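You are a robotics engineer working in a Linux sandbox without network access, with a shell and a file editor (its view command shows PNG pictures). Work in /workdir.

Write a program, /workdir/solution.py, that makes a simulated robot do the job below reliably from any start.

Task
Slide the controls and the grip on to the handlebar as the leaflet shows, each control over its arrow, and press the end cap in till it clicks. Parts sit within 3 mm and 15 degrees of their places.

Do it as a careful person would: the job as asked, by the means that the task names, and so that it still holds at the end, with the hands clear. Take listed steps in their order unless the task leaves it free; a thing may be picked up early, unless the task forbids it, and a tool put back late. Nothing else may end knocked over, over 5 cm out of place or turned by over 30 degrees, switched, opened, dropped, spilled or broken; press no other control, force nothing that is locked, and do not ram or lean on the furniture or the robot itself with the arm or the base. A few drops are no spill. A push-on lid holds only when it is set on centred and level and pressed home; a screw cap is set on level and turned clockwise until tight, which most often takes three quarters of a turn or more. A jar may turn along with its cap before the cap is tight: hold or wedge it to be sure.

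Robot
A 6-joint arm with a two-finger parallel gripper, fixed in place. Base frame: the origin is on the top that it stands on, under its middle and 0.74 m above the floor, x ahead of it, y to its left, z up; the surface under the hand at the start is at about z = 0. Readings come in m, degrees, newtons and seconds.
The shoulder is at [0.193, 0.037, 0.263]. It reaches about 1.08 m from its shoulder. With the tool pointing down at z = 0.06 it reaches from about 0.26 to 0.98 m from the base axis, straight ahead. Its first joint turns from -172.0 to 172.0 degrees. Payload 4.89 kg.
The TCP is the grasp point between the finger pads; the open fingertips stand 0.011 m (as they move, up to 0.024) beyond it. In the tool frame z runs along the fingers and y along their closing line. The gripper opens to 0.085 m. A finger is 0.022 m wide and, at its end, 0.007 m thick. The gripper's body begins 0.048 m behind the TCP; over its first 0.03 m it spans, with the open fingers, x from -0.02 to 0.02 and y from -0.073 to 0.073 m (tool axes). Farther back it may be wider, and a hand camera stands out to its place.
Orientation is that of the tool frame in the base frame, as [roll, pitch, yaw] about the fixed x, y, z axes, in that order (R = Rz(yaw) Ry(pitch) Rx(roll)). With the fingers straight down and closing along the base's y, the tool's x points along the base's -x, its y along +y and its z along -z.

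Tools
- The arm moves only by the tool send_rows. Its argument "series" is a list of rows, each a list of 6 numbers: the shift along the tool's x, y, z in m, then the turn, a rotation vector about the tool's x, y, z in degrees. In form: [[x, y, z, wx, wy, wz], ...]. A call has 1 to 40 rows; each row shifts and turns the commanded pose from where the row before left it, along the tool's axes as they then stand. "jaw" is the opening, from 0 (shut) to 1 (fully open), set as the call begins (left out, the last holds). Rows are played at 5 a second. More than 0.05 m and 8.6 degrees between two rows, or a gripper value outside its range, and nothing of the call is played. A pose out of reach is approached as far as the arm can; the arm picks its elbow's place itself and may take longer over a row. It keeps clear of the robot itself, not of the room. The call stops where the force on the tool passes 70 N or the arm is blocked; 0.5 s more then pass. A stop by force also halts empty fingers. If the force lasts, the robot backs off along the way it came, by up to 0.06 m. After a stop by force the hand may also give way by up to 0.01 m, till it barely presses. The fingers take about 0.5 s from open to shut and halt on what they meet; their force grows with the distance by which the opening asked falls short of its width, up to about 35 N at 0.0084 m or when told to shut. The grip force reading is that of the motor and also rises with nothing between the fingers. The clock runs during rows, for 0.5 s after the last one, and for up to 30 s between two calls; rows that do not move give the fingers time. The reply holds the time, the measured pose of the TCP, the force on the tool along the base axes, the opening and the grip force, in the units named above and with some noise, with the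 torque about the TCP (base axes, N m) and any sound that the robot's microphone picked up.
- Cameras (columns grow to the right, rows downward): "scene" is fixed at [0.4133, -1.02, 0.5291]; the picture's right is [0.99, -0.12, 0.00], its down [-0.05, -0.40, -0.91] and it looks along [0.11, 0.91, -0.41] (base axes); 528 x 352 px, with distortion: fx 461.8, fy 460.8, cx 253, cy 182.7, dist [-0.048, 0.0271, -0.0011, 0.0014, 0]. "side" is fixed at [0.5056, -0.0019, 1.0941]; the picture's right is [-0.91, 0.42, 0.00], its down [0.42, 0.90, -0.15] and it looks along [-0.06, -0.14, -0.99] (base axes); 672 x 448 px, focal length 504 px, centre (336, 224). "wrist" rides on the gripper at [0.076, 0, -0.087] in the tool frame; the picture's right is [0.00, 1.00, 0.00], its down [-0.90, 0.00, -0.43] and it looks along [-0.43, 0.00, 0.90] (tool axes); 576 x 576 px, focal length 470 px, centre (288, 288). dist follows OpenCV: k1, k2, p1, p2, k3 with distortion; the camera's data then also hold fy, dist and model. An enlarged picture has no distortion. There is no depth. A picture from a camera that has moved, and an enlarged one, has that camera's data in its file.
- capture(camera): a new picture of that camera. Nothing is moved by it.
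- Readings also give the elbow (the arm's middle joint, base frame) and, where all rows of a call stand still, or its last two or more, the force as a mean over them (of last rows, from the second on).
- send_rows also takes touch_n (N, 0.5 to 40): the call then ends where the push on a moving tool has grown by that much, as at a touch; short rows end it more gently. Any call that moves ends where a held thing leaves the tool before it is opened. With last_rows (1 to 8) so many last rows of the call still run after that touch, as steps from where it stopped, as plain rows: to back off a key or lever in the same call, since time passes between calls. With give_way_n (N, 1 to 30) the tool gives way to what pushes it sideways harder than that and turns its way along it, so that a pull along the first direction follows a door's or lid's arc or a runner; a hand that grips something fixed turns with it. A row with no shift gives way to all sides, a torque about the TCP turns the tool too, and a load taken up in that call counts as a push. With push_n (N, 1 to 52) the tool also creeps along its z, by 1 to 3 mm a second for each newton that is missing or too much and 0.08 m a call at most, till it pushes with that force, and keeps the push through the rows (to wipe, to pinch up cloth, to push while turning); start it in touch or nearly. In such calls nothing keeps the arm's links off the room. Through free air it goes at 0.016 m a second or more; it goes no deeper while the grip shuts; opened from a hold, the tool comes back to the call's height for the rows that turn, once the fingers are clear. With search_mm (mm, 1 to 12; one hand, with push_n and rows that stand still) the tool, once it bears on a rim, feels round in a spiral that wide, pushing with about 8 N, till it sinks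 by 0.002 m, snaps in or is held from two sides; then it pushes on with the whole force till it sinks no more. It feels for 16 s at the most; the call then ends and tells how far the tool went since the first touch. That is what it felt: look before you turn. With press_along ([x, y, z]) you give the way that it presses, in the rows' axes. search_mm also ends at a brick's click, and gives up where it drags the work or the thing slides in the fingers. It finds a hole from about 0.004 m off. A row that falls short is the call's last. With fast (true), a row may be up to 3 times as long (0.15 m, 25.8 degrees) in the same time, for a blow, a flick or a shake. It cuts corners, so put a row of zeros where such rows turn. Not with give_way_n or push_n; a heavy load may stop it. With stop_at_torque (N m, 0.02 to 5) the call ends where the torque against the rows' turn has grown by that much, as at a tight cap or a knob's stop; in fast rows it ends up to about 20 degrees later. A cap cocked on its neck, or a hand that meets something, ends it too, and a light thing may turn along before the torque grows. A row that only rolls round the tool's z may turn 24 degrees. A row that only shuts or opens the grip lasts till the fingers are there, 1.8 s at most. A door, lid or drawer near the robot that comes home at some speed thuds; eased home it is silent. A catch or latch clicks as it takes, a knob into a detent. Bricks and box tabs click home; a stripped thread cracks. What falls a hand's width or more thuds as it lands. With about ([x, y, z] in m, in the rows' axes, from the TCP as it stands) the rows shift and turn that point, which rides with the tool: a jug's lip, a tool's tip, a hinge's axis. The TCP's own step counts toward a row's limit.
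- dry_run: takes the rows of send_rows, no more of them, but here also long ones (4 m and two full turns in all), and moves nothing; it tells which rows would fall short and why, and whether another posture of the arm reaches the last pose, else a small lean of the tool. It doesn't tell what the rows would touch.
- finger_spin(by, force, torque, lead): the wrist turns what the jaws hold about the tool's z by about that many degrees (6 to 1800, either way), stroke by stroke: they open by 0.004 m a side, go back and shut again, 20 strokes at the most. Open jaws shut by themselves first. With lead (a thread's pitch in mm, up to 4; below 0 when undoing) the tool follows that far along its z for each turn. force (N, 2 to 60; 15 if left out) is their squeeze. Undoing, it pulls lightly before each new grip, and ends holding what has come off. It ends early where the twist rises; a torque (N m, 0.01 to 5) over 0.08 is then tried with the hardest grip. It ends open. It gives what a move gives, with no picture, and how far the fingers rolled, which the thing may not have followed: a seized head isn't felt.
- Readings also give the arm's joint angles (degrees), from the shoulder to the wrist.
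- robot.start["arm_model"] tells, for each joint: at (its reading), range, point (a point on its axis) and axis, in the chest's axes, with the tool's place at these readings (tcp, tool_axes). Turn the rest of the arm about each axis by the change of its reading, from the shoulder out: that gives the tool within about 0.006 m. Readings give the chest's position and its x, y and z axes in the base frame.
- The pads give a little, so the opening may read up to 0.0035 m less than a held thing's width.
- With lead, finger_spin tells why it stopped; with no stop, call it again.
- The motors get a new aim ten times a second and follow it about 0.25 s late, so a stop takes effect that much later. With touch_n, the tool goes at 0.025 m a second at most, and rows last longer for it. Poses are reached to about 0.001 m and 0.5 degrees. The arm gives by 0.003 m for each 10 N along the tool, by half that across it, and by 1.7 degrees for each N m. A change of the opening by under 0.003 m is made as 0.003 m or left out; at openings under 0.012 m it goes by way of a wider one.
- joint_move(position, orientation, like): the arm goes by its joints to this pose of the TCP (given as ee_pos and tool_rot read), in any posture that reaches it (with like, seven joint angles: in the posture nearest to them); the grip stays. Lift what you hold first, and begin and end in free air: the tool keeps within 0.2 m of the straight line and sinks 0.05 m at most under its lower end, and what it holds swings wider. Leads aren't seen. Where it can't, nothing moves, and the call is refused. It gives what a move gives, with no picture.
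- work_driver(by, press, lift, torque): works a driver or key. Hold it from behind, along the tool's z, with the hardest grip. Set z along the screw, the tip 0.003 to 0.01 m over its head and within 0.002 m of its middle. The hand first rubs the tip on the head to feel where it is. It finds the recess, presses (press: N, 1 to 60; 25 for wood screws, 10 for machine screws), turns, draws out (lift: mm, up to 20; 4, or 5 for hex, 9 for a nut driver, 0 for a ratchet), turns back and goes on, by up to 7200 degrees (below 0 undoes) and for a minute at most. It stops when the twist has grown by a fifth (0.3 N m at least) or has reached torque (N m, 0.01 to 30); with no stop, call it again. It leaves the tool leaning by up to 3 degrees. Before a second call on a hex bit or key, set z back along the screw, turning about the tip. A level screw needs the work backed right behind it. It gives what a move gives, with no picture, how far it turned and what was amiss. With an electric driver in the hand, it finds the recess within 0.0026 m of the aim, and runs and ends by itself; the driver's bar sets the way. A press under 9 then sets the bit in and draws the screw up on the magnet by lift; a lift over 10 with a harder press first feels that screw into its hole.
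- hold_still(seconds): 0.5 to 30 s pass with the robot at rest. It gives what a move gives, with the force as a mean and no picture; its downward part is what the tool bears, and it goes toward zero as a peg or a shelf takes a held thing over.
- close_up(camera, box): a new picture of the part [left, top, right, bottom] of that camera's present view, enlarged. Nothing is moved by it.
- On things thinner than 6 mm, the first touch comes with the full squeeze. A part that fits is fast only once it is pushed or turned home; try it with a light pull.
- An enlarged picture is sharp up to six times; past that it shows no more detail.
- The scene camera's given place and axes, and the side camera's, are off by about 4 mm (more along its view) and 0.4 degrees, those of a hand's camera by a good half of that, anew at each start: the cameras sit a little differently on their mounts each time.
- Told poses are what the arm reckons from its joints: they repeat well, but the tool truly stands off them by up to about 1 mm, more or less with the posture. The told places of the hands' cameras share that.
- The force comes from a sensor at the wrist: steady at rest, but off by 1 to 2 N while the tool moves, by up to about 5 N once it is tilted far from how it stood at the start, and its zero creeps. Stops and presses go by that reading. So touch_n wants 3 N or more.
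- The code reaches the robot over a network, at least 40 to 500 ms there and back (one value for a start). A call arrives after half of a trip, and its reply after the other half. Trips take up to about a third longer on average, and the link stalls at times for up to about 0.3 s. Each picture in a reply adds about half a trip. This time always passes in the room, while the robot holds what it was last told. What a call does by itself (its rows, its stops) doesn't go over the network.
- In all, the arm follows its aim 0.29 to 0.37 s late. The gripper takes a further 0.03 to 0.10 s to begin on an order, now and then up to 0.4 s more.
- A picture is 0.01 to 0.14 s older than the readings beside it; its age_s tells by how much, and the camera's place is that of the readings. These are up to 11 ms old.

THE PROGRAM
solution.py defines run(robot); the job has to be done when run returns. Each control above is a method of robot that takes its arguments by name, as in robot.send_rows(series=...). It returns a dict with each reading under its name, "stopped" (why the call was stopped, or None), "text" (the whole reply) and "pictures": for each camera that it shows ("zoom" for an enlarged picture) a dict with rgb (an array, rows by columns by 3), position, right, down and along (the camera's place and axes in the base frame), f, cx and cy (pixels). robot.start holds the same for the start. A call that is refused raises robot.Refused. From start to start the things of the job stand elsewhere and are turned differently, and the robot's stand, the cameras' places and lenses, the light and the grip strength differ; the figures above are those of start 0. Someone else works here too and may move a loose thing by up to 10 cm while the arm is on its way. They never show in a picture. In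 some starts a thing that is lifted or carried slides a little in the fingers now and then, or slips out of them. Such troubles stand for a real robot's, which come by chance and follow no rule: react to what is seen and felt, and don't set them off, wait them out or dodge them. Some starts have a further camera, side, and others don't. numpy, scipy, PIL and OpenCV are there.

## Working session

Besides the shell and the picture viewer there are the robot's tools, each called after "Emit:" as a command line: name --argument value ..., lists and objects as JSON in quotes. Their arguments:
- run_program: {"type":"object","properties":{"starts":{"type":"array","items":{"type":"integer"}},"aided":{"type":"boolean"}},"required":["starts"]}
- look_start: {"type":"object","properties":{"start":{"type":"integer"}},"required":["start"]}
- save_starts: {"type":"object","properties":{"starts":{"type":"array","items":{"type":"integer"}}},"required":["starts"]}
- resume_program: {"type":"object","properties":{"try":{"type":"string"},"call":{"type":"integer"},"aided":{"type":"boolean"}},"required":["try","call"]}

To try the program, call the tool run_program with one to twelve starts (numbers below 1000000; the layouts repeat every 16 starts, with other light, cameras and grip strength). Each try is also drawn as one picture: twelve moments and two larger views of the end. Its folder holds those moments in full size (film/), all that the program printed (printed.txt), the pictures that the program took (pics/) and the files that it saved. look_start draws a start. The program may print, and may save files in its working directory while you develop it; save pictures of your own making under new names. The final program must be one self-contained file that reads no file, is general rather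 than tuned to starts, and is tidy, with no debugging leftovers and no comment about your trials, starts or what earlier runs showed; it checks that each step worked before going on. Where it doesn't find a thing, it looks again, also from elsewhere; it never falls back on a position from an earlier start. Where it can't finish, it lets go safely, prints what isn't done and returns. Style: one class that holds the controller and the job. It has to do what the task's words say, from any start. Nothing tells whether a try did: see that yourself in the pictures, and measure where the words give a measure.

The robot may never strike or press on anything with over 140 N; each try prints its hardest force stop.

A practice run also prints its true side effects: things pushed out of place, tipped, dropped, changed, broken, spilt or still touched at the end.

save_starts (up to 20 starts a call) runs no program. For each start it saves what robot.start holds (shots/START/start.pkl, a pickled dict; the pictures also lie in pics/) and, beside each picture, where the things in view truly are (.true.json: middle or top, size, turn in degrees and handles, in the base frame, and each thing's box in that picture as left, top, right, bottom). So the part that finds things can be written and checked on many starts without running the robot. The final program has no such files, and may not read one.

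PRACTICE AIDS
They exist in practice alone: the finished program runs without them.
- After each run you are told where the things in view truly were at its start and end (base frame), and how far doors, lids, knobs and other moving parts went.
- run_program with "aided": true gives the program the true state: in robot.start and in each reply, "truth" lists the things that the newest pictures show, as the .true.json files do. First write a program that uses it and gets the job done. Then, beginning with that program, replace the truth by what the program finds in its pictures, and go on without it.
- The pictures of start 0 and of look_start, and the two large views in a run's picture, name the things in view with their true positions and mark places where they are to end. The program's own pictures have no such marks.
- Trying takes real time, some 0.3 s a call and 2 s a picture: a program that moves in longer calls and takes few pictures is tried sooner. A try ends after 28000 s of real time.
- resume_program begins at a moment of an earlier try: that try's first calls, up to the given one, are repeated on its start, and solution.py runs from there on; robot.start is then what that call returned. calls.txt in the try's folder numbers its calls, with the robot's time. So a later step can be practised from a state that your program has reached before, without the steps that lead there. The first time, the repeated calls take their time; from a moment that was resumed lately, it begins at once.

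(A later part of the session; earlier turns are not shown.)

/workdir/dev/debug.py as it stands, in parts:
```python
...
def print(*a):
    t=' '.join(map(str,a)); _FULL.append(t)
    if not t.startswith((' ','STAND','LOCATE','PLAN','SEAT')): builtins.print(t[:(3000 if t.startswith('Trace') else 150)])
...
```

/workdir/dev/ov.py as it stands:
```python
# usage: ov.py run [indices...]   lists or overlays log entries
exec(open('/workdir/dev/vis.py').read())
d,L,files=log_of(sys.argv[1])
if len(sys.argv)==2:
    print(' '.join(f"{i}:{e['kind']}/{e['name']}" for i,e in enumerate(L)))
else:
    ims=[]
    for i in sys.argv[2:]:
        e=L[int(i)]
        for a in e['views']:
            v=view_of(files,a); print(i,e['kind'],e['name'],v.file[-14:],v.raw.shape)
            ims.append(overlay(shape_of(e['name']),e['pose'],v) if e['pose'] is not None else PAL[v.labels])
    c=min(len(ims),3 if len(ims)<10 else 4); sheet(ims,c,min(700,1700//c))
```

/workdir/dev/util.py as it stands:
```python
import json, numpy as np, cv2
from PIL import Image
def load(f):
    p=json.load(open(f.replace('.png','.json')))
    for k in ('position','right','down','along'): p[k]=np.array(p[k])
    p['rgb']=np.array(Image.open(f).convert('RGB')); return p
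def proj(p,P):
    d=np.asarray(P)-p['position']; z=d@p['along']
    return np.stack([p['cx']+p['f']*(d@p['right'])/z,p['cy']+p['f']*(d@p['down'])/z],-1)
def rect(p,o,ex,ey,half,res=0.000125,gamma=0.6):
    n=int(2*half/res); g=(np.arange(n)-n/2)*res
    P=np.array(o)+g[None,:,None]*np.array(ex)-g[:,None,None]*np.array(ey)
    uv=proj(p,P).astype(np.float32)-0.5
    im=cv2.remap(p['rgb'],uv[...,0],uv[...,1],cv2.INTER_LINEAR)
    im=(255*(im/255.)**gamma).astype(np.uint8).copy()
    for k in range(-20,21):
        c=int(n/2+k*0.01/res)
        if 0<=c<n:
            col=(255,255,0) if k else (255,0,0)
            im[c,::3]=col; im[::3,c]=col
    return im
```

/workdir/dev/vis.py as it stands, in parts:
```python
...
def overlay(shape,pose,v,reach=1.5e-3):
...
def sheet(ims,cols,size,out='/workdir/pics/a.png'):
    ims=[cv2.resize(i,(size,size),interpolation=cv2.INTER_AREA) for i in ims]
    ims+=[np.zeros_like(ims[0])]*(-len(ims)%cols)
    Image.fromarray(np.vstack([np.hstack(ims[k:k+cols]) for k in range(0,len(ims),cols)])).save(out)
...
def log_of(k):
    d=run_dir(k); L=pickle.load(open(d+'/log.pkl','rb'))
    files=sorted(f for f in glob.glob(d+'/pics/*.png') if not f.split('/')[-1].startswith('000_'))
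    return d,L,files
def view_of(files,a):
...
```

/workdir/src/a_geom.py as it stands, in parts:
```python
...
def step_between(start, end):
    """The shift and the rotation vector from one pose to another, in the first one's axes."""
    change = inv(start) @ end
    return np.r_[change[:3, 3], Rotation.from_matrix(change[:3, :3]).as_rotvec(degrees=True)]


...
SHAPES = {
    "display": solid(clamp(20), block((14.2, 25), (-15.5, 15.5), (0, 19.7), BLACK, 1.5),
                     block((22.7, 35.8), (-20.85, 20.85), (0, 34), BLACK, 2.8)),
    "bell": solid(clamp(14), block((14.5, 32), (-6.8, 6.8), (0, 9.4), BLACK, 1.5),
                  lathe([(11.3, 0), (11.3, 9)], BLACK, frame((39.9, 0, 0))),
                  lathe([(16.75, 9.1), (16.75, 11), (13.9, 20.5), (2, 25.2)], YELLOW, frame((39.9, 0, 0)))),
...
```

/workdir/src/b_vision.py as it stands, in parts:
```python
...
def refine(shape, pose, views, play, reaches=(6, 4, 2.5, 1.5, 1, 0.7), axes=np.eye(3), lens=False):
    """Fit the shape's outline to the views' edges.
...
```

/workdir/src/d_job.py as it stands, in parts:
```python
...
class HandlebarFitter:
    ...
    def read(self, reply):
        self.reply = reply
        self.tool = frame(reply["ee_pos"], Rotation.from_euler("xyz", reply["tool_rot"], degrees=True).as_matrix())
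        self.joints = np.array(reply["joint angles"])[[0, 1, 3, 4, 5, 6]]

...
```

Emit:
run_program --starts '[0,1,2,3,4,5,6,7]' --aided true

```text
start 0: the program did not end by itself; ended at 766 s after 337 calls; force stops 0; side effects: cockpit grip is still touched; picture: runs/019_start0/film.png
truly, at the start (base frame, m): clip-on display middle [0.342, -0.015, 0.026], turned 90.0 degrees; bike bell middle [0.594, -0.356, 0.022], turned -163.0 degrees; cut-out brake lever middle [0.416, 0.06, 0.073], turned 102.0 degrees; blue paddle throttle middle [0.701, -0.386, 0.02], turned -98.0 degrees; grip collar middle [0.722, -0.07, 0.005], turned -52.0 degrees; rubber grip middle [0.828, -0.302, 0.054], turned -123.0 degrees; bar end cap middle [0.648, -0.233, 0.021], turned 125.0 degrees
truly, at the end (base frame, m): clip-on display middle [0.557, -0.165, 0.066], turned -45.0 degrees; bike bell middle [0.549, -0.147, 0.082], turned -134.0 degrees; cut-out brake lever middle [0.579, -0.139, 0.147], turned 136.0 degrees; blue paddle throttle middle [0.573, -0.169, 0.115], turned 49.0 degrees; grip collar middle [0.562, -0.159, 0.131], turned 132.0 degrees; rubber grip middle [0.646, -0.135, 0.304], turned 87.0 degrees; bar end cap middle [0.648, -0.233, 0.021], turned 125.0 degrees; handlebar stand middle [0.562, -0.159, 0.118], turned -45.0 degrees; handlebar kit board middle [0.555, -0.166, 0.005], turned -45.0 degrees; handlebar leaflet middle [0.524, 0.22, 0.133], turned -46.0 degrees
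TURN lever w 31 lean 75 [0.0, -0.0, 10.3] yaw -0.0 up [-0.0, 0.0] tilt 0.0 (1s)
TURN lever w 31 lean 75 [0.0, 0.0, 10.4] yaw -0.0 up [-0.0, 0.0] tilt 0.0 (2s)
collar: the arm didn't arrive (stopped in row 8: the held thing left the tool; the commanded pose is now the measured one)

start 1: the program ran to its end; ended at 1393 s after 589 calls; force stops 0; side effects: cockpit grip is still touched; picture: runs/019_start1/film.png
truly, at the start (base frame, m): clip-on display middle [0.681, -0.394, 0.026], turned 41.0 degrees; bike bell middle [0.416, -0.187, 0.018], turned 117.0 degrees; cut-out brake lever middle [0.68, -0.296, 0.073], turned -126.0 degrees; blue paddle throttle middle [0.21, -0.214, 0.02], turned -176.0 degrees; grip collar middle [0.547, -0.33, 0.014], turned 163.0 degrees; rubber grip middle [0.18, -0.354, 0.054], turned -133.0 degrees; bar end cap middle [0.42, -0.506, 0.012], turned -83.0 degrees; handlebar stand middle [0.439, -0.335, 0.118], turned -180.0 degrees; handlebar kit board middle [0.439, -0.325, 0.005], turned -180.0 degrees; handlebar leaflet middle [0.74, -0.569, 0.133], turned 177.0 degrees
truly, at the end (base frame, m): clip-on display middle [0.439, -0.327, 0.066], turned 179.0 degrees; bike bell middle [0.457, -0.336, 0.082], turned 85.0 degrees; cut-out brake lever middle [0.441, -0.361, 0.147], turned -1.0 degrees; blue paddle throttle middle [0.424, -0.336, 0.115], turned -87.0 degrees; grip collar middle [0.439, -0.335, 0.131], turned 160.0 degrees; rubber grip middle [0.316, -0.218, 0.075], turned -132.0 degrees; bar end cap middle [0.42, -0.506, 0.012], turned -83.0 degrees; handlebar stand middle [0.439, -0.335, 0.118], turned -180.0 degrees; handlebar kit board middle [0.439, -0.325, 0.005], turned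 -180.0 degrees
grip: the bar's end can't be seen past it
grip: it won't go on to the bar
grip: the bar's end can't be seen past it
grip: the bar's end can't be seen past it
Not done: the grip isn't fitted: the bar's end can't be seen past it
END real 3415 cpu 307 calls 589 pictures 160 sim 1391.9

start 2: the simulator could not run this start; take another

start 3: the program ran to its end; ended at 1134 s after 500 calls; force stops 0; side effects: none; picture: runs/019_start3/film.png
truly, at the start (base frame, m): clip-on display middle [0.301, -0.313, 0.026], turned 71.0 degrees; bike bell middle [0.177, -0.305, 0.013], turned 175.0 degrees; cut-out brake lever middle [0.325, -0.207, 0.073], turned -165.0 degrees; blue paddle throttle middle [0.25, -0.691, 0.02], turned 72.0 degrees; grip collar middle [0.336, -0.599, 0.014], turned -137.0 degrees; rubber grip middle [0.374, -0.727, 0.054], turned -38.0 degrees; bar end cap middle [0.442, -0.56, 0.021], turned 108.0 degrees; handlebar stand middle [0.335, -0.46, 0.118], turned -90.0 degrees; handlebar kit board middle [0.325, -0.46, 0.005], turned -90.0 degrees
truly, at the end (base frame, m): clip-on display middle [0.328, -0.46, 0.066], turned -90.0 degrees; bike bell middle [0.335, -0.442, 0.082], turned -179.0 degrees; cut-out brake lever middle [0.361, -0.458, 0.147], turned 90.0 degrees; blue paddle throttle middle [0.336, -0.475, 0.115], turned 3.0 degrees; grip collar middle [0.335, -0.46, 0.131], turned -19.0 degrees; rubber grip middle [0.307, -0.298, 0.025], turned 20.0 degrees; bar end cap middle [0.442, -0.56, 0.021], turned 108.0 degrees; handlebar stand middle [0.335, -0.46, 0.118], turned -90.0 degrees; handlebar kit board middle [0.325, -0.46, 0.005], turned -90.0 degrees; handlebar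 leaflet middle [0.567, -0.135, 0.133], turned -90.0 degrees
lever: it won't go on to the bar
grip: the hand can't get at it
grip: the hand can't get at it
grip: the hand can't get at it
grip: the hand can't get at it
grip: the hand can't get at it
grip: the hand can't get at it
grip: the hand can't get at it
grip: the hand can't get at it
grip: the hand can't get at it
Not done: the grip isn't fitted: the hand can't get at it
END real 3108 cpu 285 calls 500 pictures 141 sim 1133.5

start 4: the simulator could not run this start; take another

start 5: the program ran to its end; ended at 826 s after 346 calls; force stops 0; side effects: cockpit grip is still touched; picture: runs/019_start5/film.png
truly, at the start (base frame, m): clip-on display middle [0.379, 0.007, 0.026], turned -20.0 degrees; bike bell middle [0.57, -0.301, 0.017], turned 40.0 degrees; cut-out brake lever middle [0.33, 0.103, 0.073], turned 153.0 degrees; blue paddle throttle middle [0.657, -0.268, 0.02], turned -30.0 degrees; grip collar middle [0.419, 0.066, 0.014], turned -118.0 degrees; rubber grip middle [0.799, -0.303, 0.016], turned 44.0 degrees; bar end cap middle [0.677, -0.173, 0.021], turned 36.0 degrees; handlebar stand middle [0.527, -0.053, 0.118], turned -45.0 degrees; handlebar kit board middle [0.52, -0.06, 0.005], turned -45.0 degrees; handlebar leaflet middle [0.524, 0.289, 0.133], turned -44.0 degrees
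truly, at the end (base frame, m): clip-on display middle [0.521, -0.058, 0.066], turned -45.0 degrees; bike bell middle [0.514, -0.04, 0.082], turned -137.0 degrees; cut-out brake lever middle [0.544, -0.033, 0.147], turned 134.0 degrees; blue paddle throttle middle [0.538, -0.062, 0.114], turned 50.0 degrees; grip collar middle [0.526, -0.053, 0.131], turned 77.0 degrees; rubber grip middle [0.345, -0.018, 0.075], turned -95.0 degrees; bar end cap middle [0.676, -0.173, 0.021], turned 36.0 degrees; handlebar stand middle [0.526, -0.053, 0.118], turned -45.0 degrees; handlebar kit board middle [0.519, -0.06, 0.005], turned -45.0 degrees; handlebar leaflet middle [0.524, 0.289, 0.133], turned -44.0 degrees
bell: it isn't where it was
grip: the bar's end can't be seen past it
grip: the bar's end can't be seen past it
grip: there is no free way for the arm
grip: there is no free way for the arm
grip: there is no free way for the arm
grip: there is no free way for the arm
grip: there is no free way for the arm
grip: there is no free way for the arm
grip: there is no free way for the arm
grip: there is no free way for the arm
grip: there is no free way for the arm
grip: there is no free way for the arm
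Not done: the grip isn't fitted: there is no free way for the arm
END real 2621 cpu 315 calls 346 pictures 94 sim 825.3

start 6: the program did not end by itself; ended at 486 s after 215 calls; force stops 0; side effects: none; picture: runs/019_start6/film.png
truly, at the start (base frame, m): clip-on display middle [0.494, -0.058, 0.026], turned 34.0 degrees; bike bell middle [0.576, -0.288, 0.022], turned 177.0 degrees; cut-out brake lever middle [0.393, 0.013, 0.073], turned 38.0 degrees; blue paddle throttle middle [0.772, -0.349, 0.02], turned 4.0 degrees; grip collar middle [0.73, -0.053, 0.005], turned 88.0 degrees; rubber grip middle [0.708, -0.262, 0.054], turned 168.0 degrees; bar end cap middle [0.804, -0.129, 0.012], turned -60.0 degrees; handlebar stand middle [0.598, -0.124, 0.118], turned -45.0 degrees; handlebar kit board middle [0.59, -0.131, 0.005], turned -45.0 degrees; handlebar leaflet middle [0.567, 0.245, 0.133], turned -45.0 degrees
truly, at the end (base frame, m): clip-on display middle [0.592, -0.129, 0.066], turned -45.0 degrees; bike bell middle [0.584, -0.111, 0.082], turned -135.0 degrees; cut-out brake lever middle [0.397, 0.111, 0.021], turned -166.0 degrees; blue paddle throttle middle [0.772, -0.349, 0.02], turned 5.0 degrees; grip collar middle [0.73, -0.053, 0.005], turned 88.0 degrees; rubber grip middle [0.708, -0.262, 0.054], turned 168.0 degrees; bar end cap middle [0.804, -0.129, 0.012], turned -60.0 degrees; handlebar leaflet middle [0.567, 0.245, 0.133], turned -45.0 degrees; handlebar stand middle [0.597, -0.124, 0.118], turned -45.0 degrees; handlebar kit board middle [0.59, -0.131, 0.005], turned -45.0 degrees
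lever: the arm didn't arrive (stopped in row 26: the held thing left the tool; the commanded pose is now the measured one)
lever: the hand can't get at it
lever: the hand can't get at it
lever: the hand can't get at it
lever: the hand can't get at it
lever: the hand can't get at it
lever: the hand can't get at it
lever: the hand can't get at it
lever: the hand can't get at it
lever: the hand can't get at it
lever: the hand can't get at it
lever: the hand can't get at it

start 7: the simulator could not run this start; take another
```

```bash
cd /workdir; ls runs/019_*; free -m; nproc; cat runs/019_start0/printed.txt | tail -5; dmesg 2>/dev/null | tail -5; df -h /workdir | tail -1
```

```text
runs/019_start0:
calls.txt
film
film.png
pics
printed.txt
solution.py

runs/019_start1:
calls.txt
film
film.png
full.txt
log.pkl
pics
printed.txt
solution.py

runs/019_start2:
pics
printed.txt
solution.py

runs/019_start3:
calls.txt
film
film.png
full.txt
log.pkl
pics
printed.txt
solution.py

runs/019_start4:
pics
printed.txt
solution.py

runs/019_start5:
calls.txt
film
film.png
full.txt
log.pkl
pics
printed.txt
solution.py

runs/019_start6:
calls.txt
film
film.png
pics
printed.txt
solution.py

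runs/019_start7:
pics
printed.txt
solution.py
               total        used        free      shared  buff/cache   available
Mem:            3984         360        3638          13         206        3624
Swap:              0           0           0
2
TURN lever w 31 lean 75 [0.0, -0.0, 10.3] yaw -0.0 up [-0.0, 0.0] tilt 0.0 (1s)
TURN lever w 31 lean 75 [0.0, 0.0, 10.4] yaw -0.0 up [-0.0, 0.0] tilt 0.0 (2s)
collar: the arm didn't arrive (stopped in row 8: the held thing left the tool; the commanded pose is now the measured one)
/dev/vda        252G  2.2G   79G   3% /
```

```bash
cd /workdir; for s in 1 3 5; do echo == $s; grep -E "^(SEAT|TURN|PLAN|[a-z]+:|  FIT|  MOUNT|  THREAD)" runs/019_start$s/full.txt | cut -c1-175; done
```

```text
== 1
  FIT display call 16 t 31.9
PLAN display cost -17.0 lean 0 az 52 w 30.8 open 47 q [-43.0, 50.0, 83.0, 132.0, 90.0, 6.0] RESTAGE (5.1s)
PLAN display cost -14.4 lean 53 az -180 w 30.8 open 47 q [-34.0, 58.0, 126.0, 231.0, 64.0, 158.0] direct (1.5s)
  MOUNT cost 3.6 drop 6 lean 52 az 92 q [-66.0, 44.0, 89.0, 83.0, 73.0, 14.0]
  THREAD True [-1.6, 1.2, 218.5] yaw -89.9 up [0.3, 0.4] tilt 0.5
SEAT display shares [0.76] [-0.3, 0.5, 0.5] yaw -0.6 up [-2.2, -0.1] tilt 2.2 TRUE [440.0, -334.5] z[48.0, 85.0] yaw 90.0 tilt 2 (15s)
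  FIT bell call 79 t 165.8
PLAN bell cost -3.9 lean 61 az -0 w 30.8 open 47 q [-22.0, 42.0, 114.0, 112.0, 136.0, -21.0] direct (10.4s)
  MOUNT cost 5.6 drop 12 lean 51 az -176 q [-41.0, 42.0, 91.0, 92.0, 123.0, -32.0]
  THREAD True [-0.4, 0.6, 219.5] yaw -179.8 up [-0.1, -0.1] tilt 0.2
SEAT bell shares [0.84] [0.3, 0.0, -0.0] yaw -3.2 up [-3.4, 1.6] tilt 3.8 TRUE [439.0, -335.1] z[66.0, 97.0] yaw -3.0 tilt 4 (10s)
  FIT lever call 114 t 245.2
PLAN lever cost -9.9 lean 45 az 160 w 30.8 open 47 q [-41.0, 74.0, 31.0, 61.0, 79.0, 11.0] direct (6.9s)
  MOUNT cost 7.1 drop 14 lean 45 az -111 q [-37.0, 33.0, 128.0, 177.0, 133.0, -113.0]
  THREAD True [0.5, 1.2, 218.7] yaw 90.1 up [-0.2, 0.2] tilt 0.3
SEAT lever shares [0.78] [-0.5, 0.6, 0.7] yaw -0.9 up [-1.3, -0.7] tilt 1.5 TRUE [441.4, -336.5] z[81.0, 213.0] yaw -91.0 tilt 2 (39s)
  FIT throttle call 160 t 353.6
PLAN throttle cost -16.1 lean 45 az -142 w 38.7 open 55 q [-70.0, 29.0, 128.0, 114.0, 106.0, -16.0] direct (7.4s)
  MOUNT cost 1.2 drop 0 lean 45 az -143 q [-37.0, 30.0, 111.0, 126.0, 133.0, -69.0]
  THREAD True [-0.4, 0.2, 218.7] yaw 0.3 up [-0.1, -0.2] tilt 0.2
SEAT throttle shares [0.84] [-1.1, -0.7, 0.4] yaw 1.7 up [-0.5, -2.1] tilt 2.1 TRUE [439.7, -334.5] z[102.0, 127.0] yaw -178.0 tilt 2 (15s)
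  FIT collar call 195 t 447.3
PLAN collar cost -4.4 lean 52 az 0 w 34.8 open 51 q [-30.0, 52.0, 86.0, 106.0, 134.0, -48.0] direct (5.8s)
  MOUNT cost 1.1 drop 0 lean 48 az -152 q [-37.0, 30.0, 104.0, 109.0, 132.0, -54.0]
  THREAD True [-0.3, 0.2, 218.7] yaw -149.9 up [-0.1, -0.0] tilt 0.1
SEAT collar shares [0.6, 0.56, 0.57, 0.34, 0.35, 0.0] [-0.8, -0.5, -0.1] yaw -2.6 up [0.3, -1.1] tilt 1.2 TRUE [439.0, -334.0] z[125.0, 136.0] yaw 69.0 tilt 2 (16s)
  FIT grip call 229 t 577.3
PLAN grip cost -20.0 lean -0 az 70 w 32.6 open 49 q [-92.0, 8.0, 143.0, 151.0, 90.0, -90.0] direct (4.5s)
  MOUNT cost 0.1 drop 0 lean 4 az -49 q [-57.0, 4.0, 120.0, 127.0, 90.0, -2.0]
  THREAD True [-1.3, 0.3, 218.1] yaw 119.9 up [-0.0, -0.1] tilt 0.1
SEAT grip shares [0.15, 0.15, 0.16, 0.15, 0.02, 0.02] None TRUE [347.0, -181.0] z[-6.0, 50.0] yaw 111.0 tilt 83 (11s)
PLAN grip cost -16.4 lean -36 az -0 w 32.0 open 48 q [-42.0, 28.0, 125.0, 121.0, 107.0, -148.0] direct (4.4s)
grip: the bar's end can't be seen past it
PLAN grip cost -19.8 lean 7 az 0 w 32.6 open 49 q [-26.0, 22.0, 123.0, 141.0, 96.0, -59.0] direct (4.5s)
  MOUNT cost 0.2 drop 0 lean 8 az 122 q [-57.0, 10.0, 109.0, 111.0, 90.0, -1.0]
  THREAD True [-0.4, 0.7, 218.5] yaw 120.1 up [0.1, -0.0] tilt 0.1
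SEAT grip shares [0.16, 0.15, 0.15, 0.14, 0.02, 0.01] None TRUE [497.0, -35.0] z[-7.0, 39.0] yaw 132.0 tilt 90 (13s)
PLAN grip cost -18.7 lean -52 az 0 w 32.6 open 49 q [-32.0, 46.0, 96.0, 91.0, 77.0, -170.0] direct (4.7s)
  MOUNT cost 1.0 drop 0 lean 49 az 128 q [-56.0, 36.0, 76.0, 64.0, 93.0, -5.0]
  THREAD False [-0.3, 2.9, 226.3] yaw 119.6 up [0.4, -0.2] tilt 0.4
  MOUNT cost 0.9 drop 0 lean 46 az 130 q [-55.0, 35.0, 79.0, 67.0, 93.0, -5.0]
  THREAD False [-0.6, 1.3, 227.5] yaw 120.0 up [0.1, 0.4] tilt 0.4
  MOUNT cost 1.3 drop 0 lean 46 az 125 q [-57.0, 34.0, 79.0, 67.0, 91.0, -3.0]
  THREAD False [0.5, -0.2, 228.3] yaw 120.2 up [-0.1, 0.1] tilt 0.2
grip: it won't go on to the bar
PLAN grip cost -19.5 lean 15 az 0 w 32.6 open 49 q [-28.0, 24.0, 117.0, 126.0, 91.0, -2.0] direct (3.5s)
  MOUNT cost 0.2 drop 0 lean 10 az 106 q [-58.0, 9.0, 109.0, 109.0, 87.0, 13.0]
  THREAD True [-0.0, -0.4, 219.2] yaw 119.9 up [0.0, 0.2] tilt 0.2
SEAT grip shares [0.18, 0.17, 0.17, 0.17, 0.05, 0.04] None TRUE [364.0, -167.0] z[-2.0, 44.0] yaw -78.0 tilt 84 (12s)
PLAN grip cost -16.5 lean -16 az -0 w 32.0 open 48 q [-56.0, 20.0, 141.0, 145.0, 84.0, -160.0] direct (3.6s)
grip: the bar's end can't be seen past it
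PLAN grip cost -19.3 lean 22 az -0 w 32.6 open 49 q [-17.0, 24.0, 129.0, 160.0, 111.0, -108.0] direct (3.6s)
  MOUNT cost 0.5 drop 0 lean 20 az 112 q [-59.0, 16.0, 100.0, 97.0, 87.0, 6.0]
  THREAD True [0.3, -0.1, 217.8] yaw 120.2 up [0.0, -0.3] tilt 0.3
SEAT grip shares [0.16, 0.16, 0.16, 0.16, 0.05, 0.05] None TRUE [349.0, -242.0] z[9.0, 99.0] yaw 138.0 tilt 180 (12s)
PLAN grip cost -19.3 lean -0 az 88 w 32.0 open 48 q [-61.0, 15.0, 144.0, 159.0, 90.0, -64.0] direct (5.0s)
  MOUNT cost 0.5 drop 0 lean 2 az 116 q [-57.0, 8.0, 116.0, 122.0, 90.0, -9.0]
  THREAD True [-0.3, 0.2, 218.8] yaw 120.1 up [0.1, -0.0] tilt 0.1
SEAT grip shares [0.16, 0.16, 0.16, 0.16, 0.05, 0.04] None TRUE [317.0, -219.0] z[2.0, 48.0] yaw 139.0 tilt 90 (9s)
PLAN grip cost -13.4 lean -23 az 0 w 32.0 open 48 q [-58.0, 22.0, 134.0, 135.0, 96.0, 164.0] direct (5.5s)
grip: the bar's end can't be seen past it
== 3
  FIT display call 14 t 23.4
PLAN display cost -17.0 lean 0 az 136 w 30.8 open 47 q [-73.0, 23.0, 143.0, 165.0, 90.0, -55.0] RESTAGE (7.3s)
PLAN display cost -13.6 lean 53 az 180 w 30.8 open 47 q [-109.0, 46.0, 96.0, 94.0, 66.0, 20.0] direct (1.4s)
  MOUNT cost 1.8 drop 2 lean 52 az 89 q [-56.0, 45.0, 92.0, 101.0, 131.0, -41.0]
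  THREAD True [-0.4, 1.1, 218.5] yaw -89.9 up [0.1, -0.1] tilt 0.1
SEAT display shares [0.82] [-0.1, 0.1, 0.3] yaw -0.1 up [-0.8, 0.4] tilt 0.9 TRUE [335.5, -460.0] z[49.0, 84.0] yaw -180.0 tilt 1 (15s)
  FIT bell call 73 t 152.1
PLAN bell cost 0.7 lean 52 az 160 w 30.8 open 40 q [-102.0, 36.0, 117.0, 102.0, 80.0, 8.0] direct (8.5s)
  MOUNT cost 5.3 drop 12 lean 52 az -19 q [-83.0, 45.0, 84.0, 79.0, 71.0, 16.0]
  THREAD True [1.5, 1.9, 218.7] yaw -179.9 up [0.1, 0.0] tilt 0.1
SEAT bell shares [0.84] [-0.8, 1.0, 0.9] yaw 0.7 up [-3.8, 0.8] tilt 3.9 TRUE [335.3, -460.0] z[66.0, 97.0] yaw 91.0 tilt 4 (12s)
  FIT lever call 117 t 247.6
PLAN lever cost -11.0 lean 45 az -160 w 30.8 open 47 q [-60.0, 35.0, 114.0, 104.0, 93.0, -3.0] direct (8.5s)
  MOUNT cost 6.9 drop 14 lean 44 az -69 q [-93.0, 28.0, 117.0, 123.0, 50.0, 59.0]
  THREAD False [0.0, 0.3, 227.9] yaw 89.8 up [0.4, 0.3] tilt 0.5
  MOUNT cost 6.8 drop 14 lean 45 az -69 q [-93.0, 28.0, 117.0, 123.0, 50.0, 59.0]
  THREAD False [1.7, 0.1, 227.8] yaw 89.8 up [0.1, -0.2] tilt 0.2
  MOUNT cost 6.7 drop 14 lean 45 az -68 q [-93.0, 28.0, 116.0, 122.0, 51.0, 59.0]
  THREAD False [1.3, 0.5, 228.1] yaw 89.7 up [0.1, -0.2] tilt 0.3
lever: it won't go on to the bar
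PLAN lever cost -13.5 lean 53 az -160 w 30.8 open 47 q [-107.0, 49.0, 90.0, 88.0, 72.0, 12.0] direct (2.5s)
  MOUNT cost 1.1 drop 0 lean 51 az -68 q [-95.0, 30.0, 115.0, 115.0, 46.0, 50.0]
  THREAD True [2.5, 2.1, 219.4] yaw 90.0 up [-0.2, -0.2] tilt 0.3
SEAT lever shares [0.84] [-0.1, -0.7, 0.7] yaw 0.4 up [-1.5, -1.6] tilt 2.2 TRUE [336.5, -457.0] z[81.0, 213.0] yaw 0.0 tilt 2 (11s)
  FIT throttle call 262 t 575.2
PLAN throttle cost -14.2 lean 53 az -142 w 38.7 open 55 q [-101.0, 58.0, 72.0, 96.0, 47.0, 45.0] direct (9.0s)
  MOUNT cost 3.9 drop 0 lean 53 az -140 q [-88.0, 40.0, 145.0, 231.0, 60.0, 155.0]
  THREAD True [1.9, -1.0, 219.4] yaw -0.1 up [-0.2, -0.2] tilt 0.3
SEAT throttle shares [0.77] [-0.4, -0.9, 0.8] yaw 2.1 up [-0.7, -1.9] tilt 2.0 TRUE [335.5, -459.3] z[102.0, 127.0] yaw -88.0 tilt 2 (370s)
  FIT collar call 303 t 742.4
PLAN collar cost -4.9 lean 52 az -0 w 34.8 open 51 q [-94.0, 53.0, 118.0, 200.0, 44.0, 128.0] direct (4.9s)
  MOUNT cost 1.0 drop 0 lean 48 az -3 q [-79.0, 42.0, 78.0, 72.0, 80.0, 9.0]
  THREAD True [1.2, 2.1, 218.8] yaw -0.3 up [0.2, -0.2] tilt 0.2
SEAT collar shares [0.71] [0.1, 0.7, 1.1] yaw -0.5 up [-0.9, -2.5] tilt 2.6 TRUE [335.0, -460.0] z[125.0, 136.0] yaw -110.0 tilt 2 (13s)
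  FIT grip call 344 t 836.8
PLAN grip cost -20.0 lean 0 az -175 w 32.6 open 49 q [-76.0, 52.0, 67.0, 118.0, 90.0, -76.0] direct (1.8s)
  MOUNT cost 0.2 drop 0 lean 8 az -172 q [-73.0, 6.0, 119.0, 133.0, 91.0, 19.0]
  THREAD True [0.5, 0.3, 219.1] yaw 0.2 up [-0.0, -0.0] tilt 0.0
SEAT grip shares [0.12, 0.12, 0.12, 0.1, 0.01, 0.0] None TRUE [302.0, -274.0] z[4.0, 46.0] yaw 109.0 tilt 90 (12s)
PLAN grip cost -17.8 lean 22 az 180 w 32.6 open 49 q [-70.0, 26.0, 125.0, 129.0, 90.0, 0.0] RESTAGE (2.0s)
PLAN grip cost -19.7 lean 7 az -0 w 32.6 open 49 q [-102.0, 22.0, 125.0, 149.0, 83.0, 105.0] direct (1.5s)
  MOUNT cost 0.2 drop 0 lean 9 az 2 q [-75.0, 14.0, 104.0, 109.0, 88.0, 13.0]
  THREAD True [-0.1, -0.5, 219.1] yaw -0.1 up [0.0, -0.1] tilt 0.1
SEAT grip shares [0.14, 0.13, 0.1, 0.1, 0.01, 0.0] None TRUE [307.0, -298.0] z[7.0, 43.0] yaw -70.0 tilt 90 (12s)
grip: the hand can't get at it
grip: the hand can't get at it
grip: the hand can't get at it
grip: the hand can't get at it
grip: the hand can't get at it
grip: the hand can't get at it
grip: the hand can't get at it
grip: the hand can't get at it
grip: the hand can't get at it
== 5
  FIT display call 14 t 22.0
PLAN display cost -9.7 lean 45 az 0 w 41.8 open 58 q [-62.0, 22.0, 153.0, 141.0, 58.0, 38.0] direct (2.2s)
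  MOUNT cost 1.1 drop 0 lean 46 az -89 q [-53.0, 26.0, 144.0, 161.0, 45.0, 77.0]
  THREAD True [2.1, -0.9, 218.4] yaw -90.1 up [0.1, -0.1] tilt 0.2
SEAT display shares [0.77] [0.6, 0.1, 1.1] yaw -0.0 up [-1.4, 0.3] tilt 1.5 TRUE [526.3, -52.7] z[49.0, 84.0] yaw -135.0 tilt 2 (11s)
  FIT bell call 54 t 98.2
PLAN bell cost -4.8 lean 40 az 142 w 30.8 open 47 q [-34.0, 47.0, 127.0, 208.0, 111.0, -126.0] direct (5.4s)
bell: it isn't where it was
PLAN bell cost -3.5 lean 52 az 160 w 30.8 open 40 q [-31.0, 58.0, 132.0, 234.0, 123.0, -151.0] direct (7.3s)
  MOUNT cost 6.7 drop 16 lean 53 az -20 q [-36.0, 37.0, 101.0, 89.0, 67.0, 19.0]
  THREAD True [2.2, 1.6, 218.0] yaw -180.0 up [-0.2, 0.1] tilt 0.2
SEAT bell shares [0.9] [-0.2, -0.0, 1.0] yaw -1.2 up [-3.6, -0.4] tilt 3.6 TRUE [526.5, -52.9] z[66.0, 97.0] yaw 134.0 tilt 3 (17s)
  FIT lever call 105 t 206.9
PLAN lever cost -3.6 lean 45 az -92 w 10.4 open 26 q [-12.0, 20.0, 128.0, 104.0, 78.0, 9.0] RESTAGE (12.7s)
PLAN lever cost -14.1 lean 53 az -160 w 30.8 open 47 q [-79.0, 41.0, 139.0, 168.0, 38.0, 75.0] direct (4.7s)
  MOUNT cost 1.8 drop 2 lean 51 az -68 q [-49.0, 23.0, 130.0, 124.0, 46.0, 52.0]
  THREAD True [2.1, 1.7, 220.0] yaw 90.3 up [0.0, -0.3] tilt 0.3
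SEAT lever shares [0.84] [0.4, -0.0, 0.2] yaw 0.0 up [-1.3, -1.4] tilt 1.9 TRUE [525.7, -49.3] z[81.0, 213.0] yaw 45.0 tilt 2 (17s)
  FIT throttle call 169 t 344.3
PLAN throttle cost -17.1 lean 53 az -0 w 38.7 open 55 q [-52.0, 49.0, 94.0, 117.0, 43.0, 56.0] direct (6.8s)
  MOUNT cost 1.7 drop 2 lean 51 az 1 q [-29.0, 37.0, 93.0, 79.0, 79.0, 9.0]
  THREAD True [1.0, 0.8, 219.7] yaw -0.1 up [-0.2, -0.4] tilt 0.4
SEAT throttle shares [0.89] [-0.4, -0.2, 0.7] yaw 4.8 up [-0.7, -1.4] tilt 1.6 TRUE [526.0, -51.9] z[102.0, 127.0] yaw -40.0 tilt 2 (12s)
  FIT collar call 206 t 436.6
PLAN collar cost -4.9 lean 53 az 0 w 34.8 open 51 q [21.0, 48.0, 144.0, 203.0, 142.0, -103.0] direct (4.4s)
  MOUNT cost 1.7 drop 2 lean 50 az -2 q [-30.0, 34.0, 93.0, 78.0, 78.0, 11.0]
  THREAD False [-1.1, 0.9, 224.9] yaw -0.0 up [0.1, -0.2] tilt 0.2
  MOUNT cost 1.8 drop 2 lean 56 az -3 q [-31.0, 38.0, 89.0, 72.0, 77.0, 10.0]
  THREAD True [1.3, 1.5, 218.5] yaw 0.0 up [-0.1, 0.2] tilt 0.3
SEAT collar shares [0.72] [-0.0, -0.1, 0.7] yaw 0.1 up [-0.9, -2.7] tilt 2.9 TRUE [526.0, -53.0] z[125.0, 137.0] yaw -13.0 tilt 2 (11s)
  FIT grip call 274 t 624.3
PLAN grip cost -16.6 lean -38 az 0 w 32.0 open 48 q [-29.0, 57.0, 91.0, 185.0, 100.0, 13.0] direct (3.6s)
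grip: the bar's end can't be seen past it
PLAN grip cost -20.0 lean -0 az -104 w 32.6 open 49 q [-51.0, 35.0, 100.0, 135.0, 90.0, -57.0] direct (1.7s)
  MOUNT cost 0.0 drop 0 lean 0 az -29 q [-23.0, 0.0, 120.0, 120.0, 90.0, -5.0]
  THREAD True [-1.0, 0.3, 218.4] yaw 30.2 up [-0.1, 0.1] tilt 0.1
SEAT grip shares [0.12, 0.12, 0.12, 0.11, 0.0, 0.0] None TRUE [346.0, -20.0] z[2.0, 48.0] yaw 174.0 tilt 90 (358s)
PLAN grip cost -16.4 lean -23 az 0 w 32.0 open 48 q [-25.0, 18.0, 142.0, 139.0, 97.0, 162.0] direct (2.3s)
grip: the bar's end can't be seen past it
grip: there is no free way for the arm
grip: there is no free way for the arm
grip: there is no free way for the arm
grip: there is no free way for the arm
grip: there is no free way for the arm
grip: there is no free way for the arm
grip: there is no free way for the arm
grip: there is no free way for the arm
grip: there is no free way for the arm
grip: there is no free way for the arm
```

```bash
cd /workdir; awk '/FIT grip/{f=1} f{print; if(++n>48) exit}' runs/019_start3/full.txt | cut -c1-260
```

```text
  FIT grip call 344 t 836.8
    #345 t840 n8  p[374.5, -725.2, 242.3] F[-0.2, -0.3, 0.3] w85.0   
  spot time 0.0 pic 346
    #348 t843 n7  p[462.6, -700.3, 195.4] F[-0.9, -0.3, -1.1] w85.0   
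    #350 t848 n13  p[349.2, -635.8, 195.5] F[0.0, -1.3, 0.7] w85.0   
LOCATE grip merit 0.62 share 0.97 [373.2, -725.1, 9.9] yaw -0.9 up [-0.0, -0.0] tilt 0.0 TRUE [374.0, -727.0] z[9.0, 99.0] yaw -128.0 tilt 0 (0.0s)
PLAN grip cost -20.0 lean 0 az -175 w 32.6 open 49 q [-76.0, 52.0, 67.0, 118.0, 90.0, -76.0] direct (1.8s)
    #352 t852 n4 {'jaw': 0.58} p[349.2, -635.8, 195.5] F[-0.2, -1.4, 0.3] w49.1   
    #353 t855 n11  p[372.9, -724.7, 158.9] F[-0.3, 0.4, 0.4] w49.1   
    #355 t857 n2  p[372.9, -725.0, 135.4] F[-0.3, 0.1, -0.1] w49.1   
    #356 t860 n9 {'touch_n': 6.0} p[372.6, -726.0, 99.8] F[-0.2, 0.2, -0.3] w49.1   
    #357 t862 n4 {'jaw': 0.29} p[372.7, -726.3, 100.2] F[-0.1, -0.1, 2.6] w27.3   
  TAKE share [0.98] shift [-0.6, -0.8, 0.1] w 0.0273
    #358 t865 n6  p[373.1, -726.1, 148.8] F[0.0, -0.1, -1.1] w27.3   
  HOLD grip change [14.8, 0.3, -9.6, -0.4, -4.2, -2.6] shares [0.53, 0.7, 0.56, 0.47, 0.56, 0.55, 0.18, 0.68, 0.61] in tool [-14.9, 0.6, 99.8] axis 0.5 [387.9, -725.7, 49.0] yaw -3.5 up [4.0, -0.3] tilt 4.0 TRUE [375.0, -726.0] z[58.0, 148.0] yaw -128.0 tilt 0
    #360 t869 n15  p[371.6, -450.7, 346.1] F[0.1, 0.6, -0.5] w27.3   
  BAR moved [0.05, -0.51] share 1.0
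  HOLD grip change [-10.1, -1.5, -4.9, -1.0, 12.3, 5.0] shares [0.61, 0.71, 0.33, 0.74, 0.72, 0.28, 0.68, 0.66, 0.72] in tool [-5.2, -0.5, 105.4] axis 1.4 [372.3, -448.3, 240.6] yaw -84.6 up [-12.4, -0.2] tilt 12.4 TRUE [372.0, -449.0] z[254.0, 347.0] yaw 146.
    #363 t872 n3  p[332.5, -438.2, 350.3] F[-0.3, -0.5, -0.7] w27.3   
    #364 t874 n3  p[332.5, -438.1, 350.3] F[0.1, -0.8, -0.5] w27.3   
  MOUNT cost 0.2 drop 0 lean 8 az -172 q [-73.0, 6.0, 119.0, 133.0, 91.0, 19.0]
    #365 t875 n3  p[332.7, -438.2, 335.0] F[-0.3, -0.6, 0.1] w27.3   
    #366 t880 n18 {'touch_n': 3.5} p[332.4, -438.5, 322.7] F[-0.3, 0.0, 0.4] w27.3   
  THREAD True [0.5, 0.3, 219.1] yaw 0.2 up [-0.0, -0.0] tilt 0.0
    #367 t882 n11 {'touch_n': 5.0} p[332.8, -438.8, 315.3] F[-0.5, -0.5, 0.3] w27.3 STOP row 5: touch  
    #368 t883 n11 {'touch_n': 5.0} p[332.9, -437.9, 314.7] F[0.0, 0.1, 0.7] w27.3 STOP row 3: touch  
    #369 t884 n11 {'touch_n': 5.0} p[333.0, -437.9, 314.5] F[-0.2, -0.4, 0.7] w27.3 STOP row 3: touch  
    #370 t886 n11 {'touch_n': 5.0} p[332.8, -437.9, 314.0] F[0.0, -0.3, 0.1] w27.3 STOP row 3: touch  
    #371 t888 n4 {'jaw': 0.48} p[332.7, -438.0, 314.1] F[0.1, 0.2, 0.4] w41.0  HEARD thud 
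    #372 t890 n7  p[331.6, -429.5, 373.8] F[-0.4, -0.3, -0.1] w41.0   
    #373 t892 n4  p[361.6, -351.8, 317.9] F[-0.6, -1.7, -0.1] w41.0   
    #374 t894 n4 {'jaw': 1.0} p[361.7, -351.9, 317.9] F[-0.4, -1.3, -0.1] w85.0   
    #376 t898 n14  p[429.0, -513.2, 316.7] F[0.1, 0.8, -2.0] w85.0   
SEAT grip shares [0.12, 0.12, 0.12, 0.1, 0.01, 0.0] None TRUE [302.0, -274.0] z[4.0, 46.0] yaw 109.0 tilt 90 (12s)
    #379 t903 n12  p[346.3, -275.5, 386.6] F[0.3, -0.2, 0.1] w85.0   
  SPOT grip 0.87 [312.7, -316.0, 25.3] yaw -75.0 up [90.0, 0.0] tilt 90.0 TRUE [302.0, -274.0] z[4.0, 46.0] yaw 109.0 tilt 90
  spot time 0.1 pic 380
    #381 t906 n6  p[300.3, -271.7, 213.8] F[-0.1, 0.5, -0.3] w85.0   
  spot time 0.0 pic 382
    #384 t909 n6  p[346.5, -191.3, 167.4] F[-0.6, -1.4, -0.4] w85.0   
    #386 t913 n12  p[381.0, -316.2, 166.6] F[-0.1, 0.4, -1.6] w85.0   
LOCATE grip merit 0.91 share 0.96 [316.2, -314.4, 25.7] yaw -160.8 up [86.5, 3.5] tilt 90.0 TRUE [302.0, -274.0] z[4.0, 46.0] yaw 109.0 tilt 90 (0.0s)
PLAN grip cost -17.8 lean 22 az 180 w 32.6 open 49 q [-70.0, 26.0, 125.0, 129.0, 90.0, 0.0] RESTAGE (2.0s)
    #388 t917 n4 {'jaw': 0.58} p[381.0, -316.2, 166.6] F[-0.1, 0.6, -1.7] w49.1   
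    #389 t922 n19  p[320.7, -328.2, 93.5] F[0.4, 0.7, -1.4] w49.1   
    #391 t924 n2  p[317.1, -319.3, 71.9] F[0.0, 0.2, -1.5] w49.1   
    #392 t927 n10 {'touch_n': 6.0} p[311.6, -306.6, 38.6] F[0.1, 0.3, -1.5] w49.1   
    #393 t930 n4 {'jaw': 0.29} p[311.7, -306.8, 38.6] F[0.3, 0.6, -1.2] w27.3   
  TAKE share [1.0] shift [-0.9, -0.2, 0.1] w 0.0273
```

```bash
cd /workdir; python3 dev/ov.py /workdir/runs/019_start3 | tr ' ' '\n' | grep -E "grip" | tr '\n' ' '
```

```text
58:fit/grip 60:locate/grip 61:near/grip 62:hold/grip 64:hold/grip 65:seat/grip 68:locate/grip 69:near/grip 70:hold/grip 72:locate/grip 73:near/grip 74:hold/grip 76:hold/grip 77:seat/grip 80:locate/grip 83:locate/grip 86:locate/grip 89:locate/grip 92:locate/grip 95:locate/grip 98:locate/grip 101:locate/grip 104:locate/grip 106:error/the_grip_isn't 
```

```bash
cd /workdir; python3 dev/ov.py /workdir/runs/019_start3 61 62 64 70 74 76
```

```text
61 near grip s/403_zoom.png (576, 576, 3)
62 hold grip s/408_zoom.png (576, 576, 3)
64 hold grip s/412_zoom.png (576, 576, 3)
70 hold grip s/446_zoom.png (576, 576, 3)
74 hold grip s/468_zoom.png (576, 576, 3)
76 hold grip s/471_zoom.png (576, 576, 3)
```

View /workdir/pics/a.png

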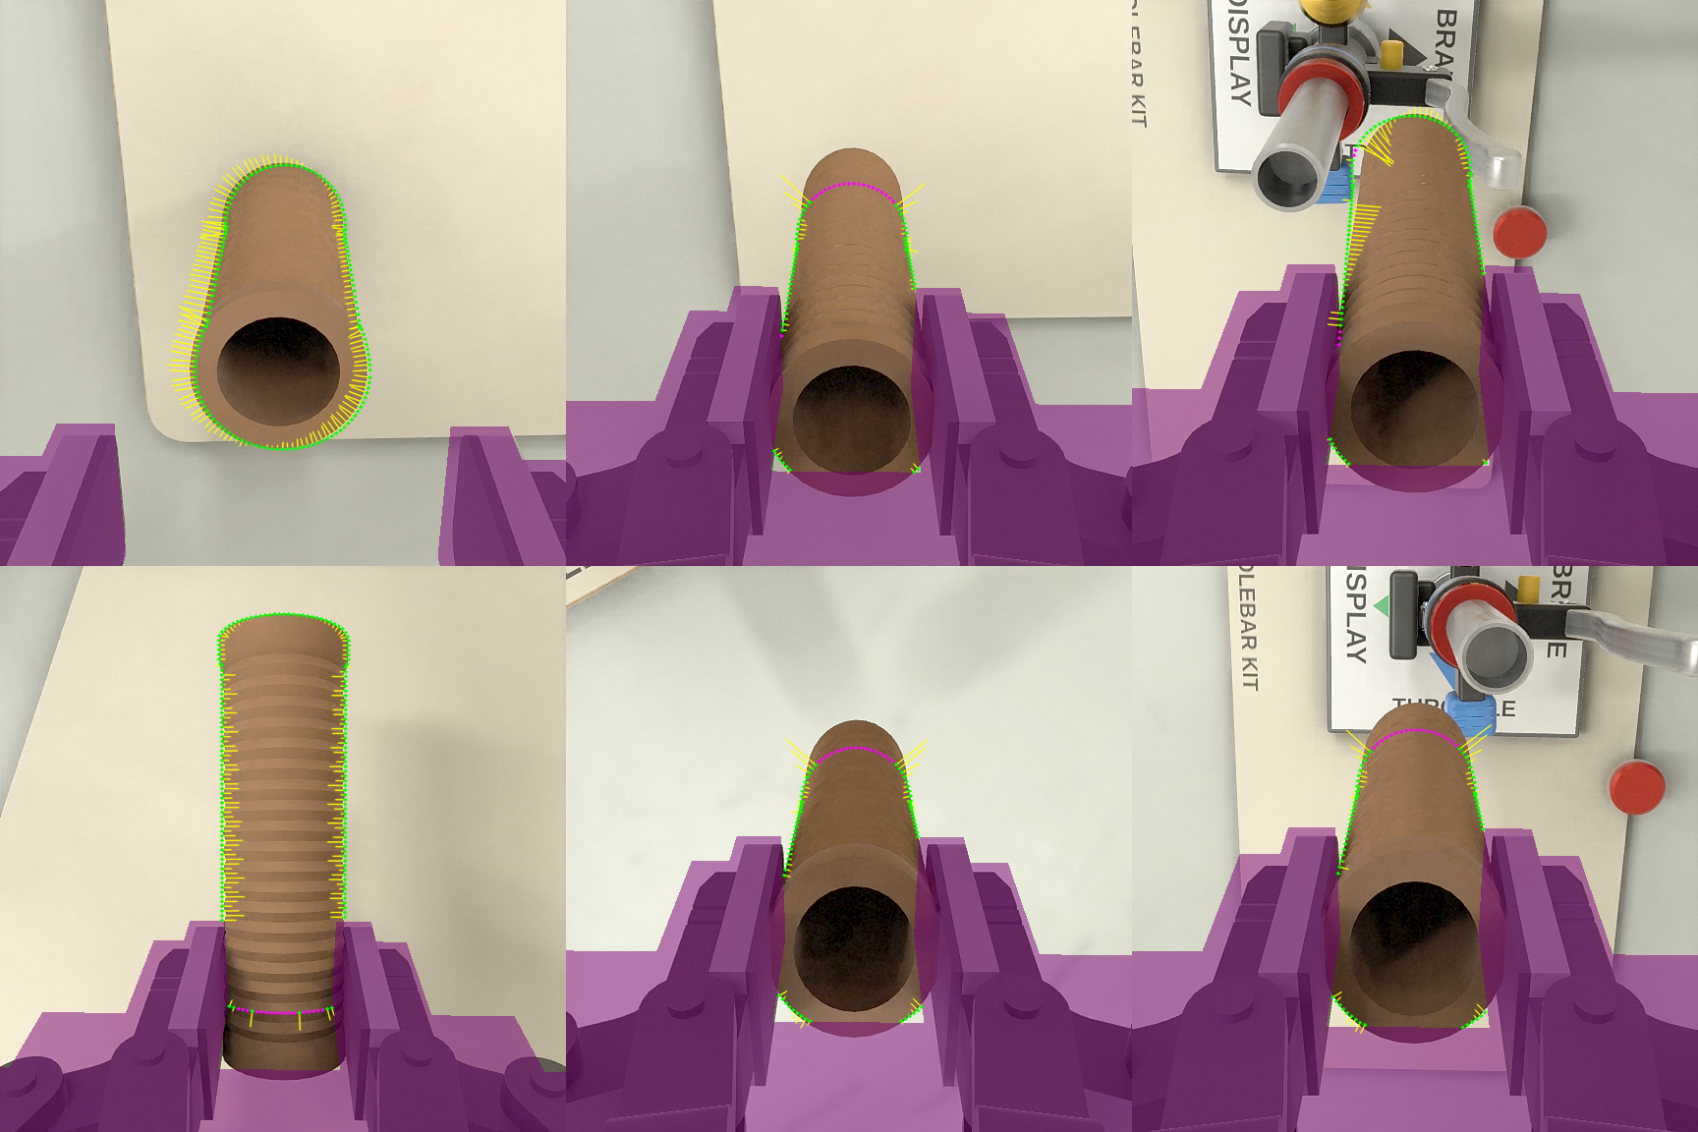

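```bash
cd /workdir; cat > dev/t17.py <<'E'
exec(open('/workdir/dev/vis.py').read())
d,L,files=log_of('/workdir/runs/019_start3')
ims=[]
for i in (62,70,74):
    e=L[i]; v=view_of(files,e['views'][0]); sh=SHAPES['grip']
    ims.append(overlay(sh,e['before'],v))
    p,s,_=refine(sh,e['before'],[v],(6,1.5,6,.6,10,8),(4,2.5,1.5,1,.6,.4),v.tool[:3,:3]); print(s,np.round(step_between(e['before'],p)*[1e3,1e3,1e3,1,1,1],1))
    ims.append(overlay(sh,p,v))
sheet(ims,2,560)
E
python3 dev/t17.py
```

```text
0.5308641975308642 [ 0.3 -1.9 -1.2 -0.5  1.  -0.6]
0.8659217877094972 [23.3 -0.6 -8.8 -0.6 -1.2  0.2]
0.550561797752809 [  0.8   1.2 -13.6   0.2   5.5  -0.1]
```

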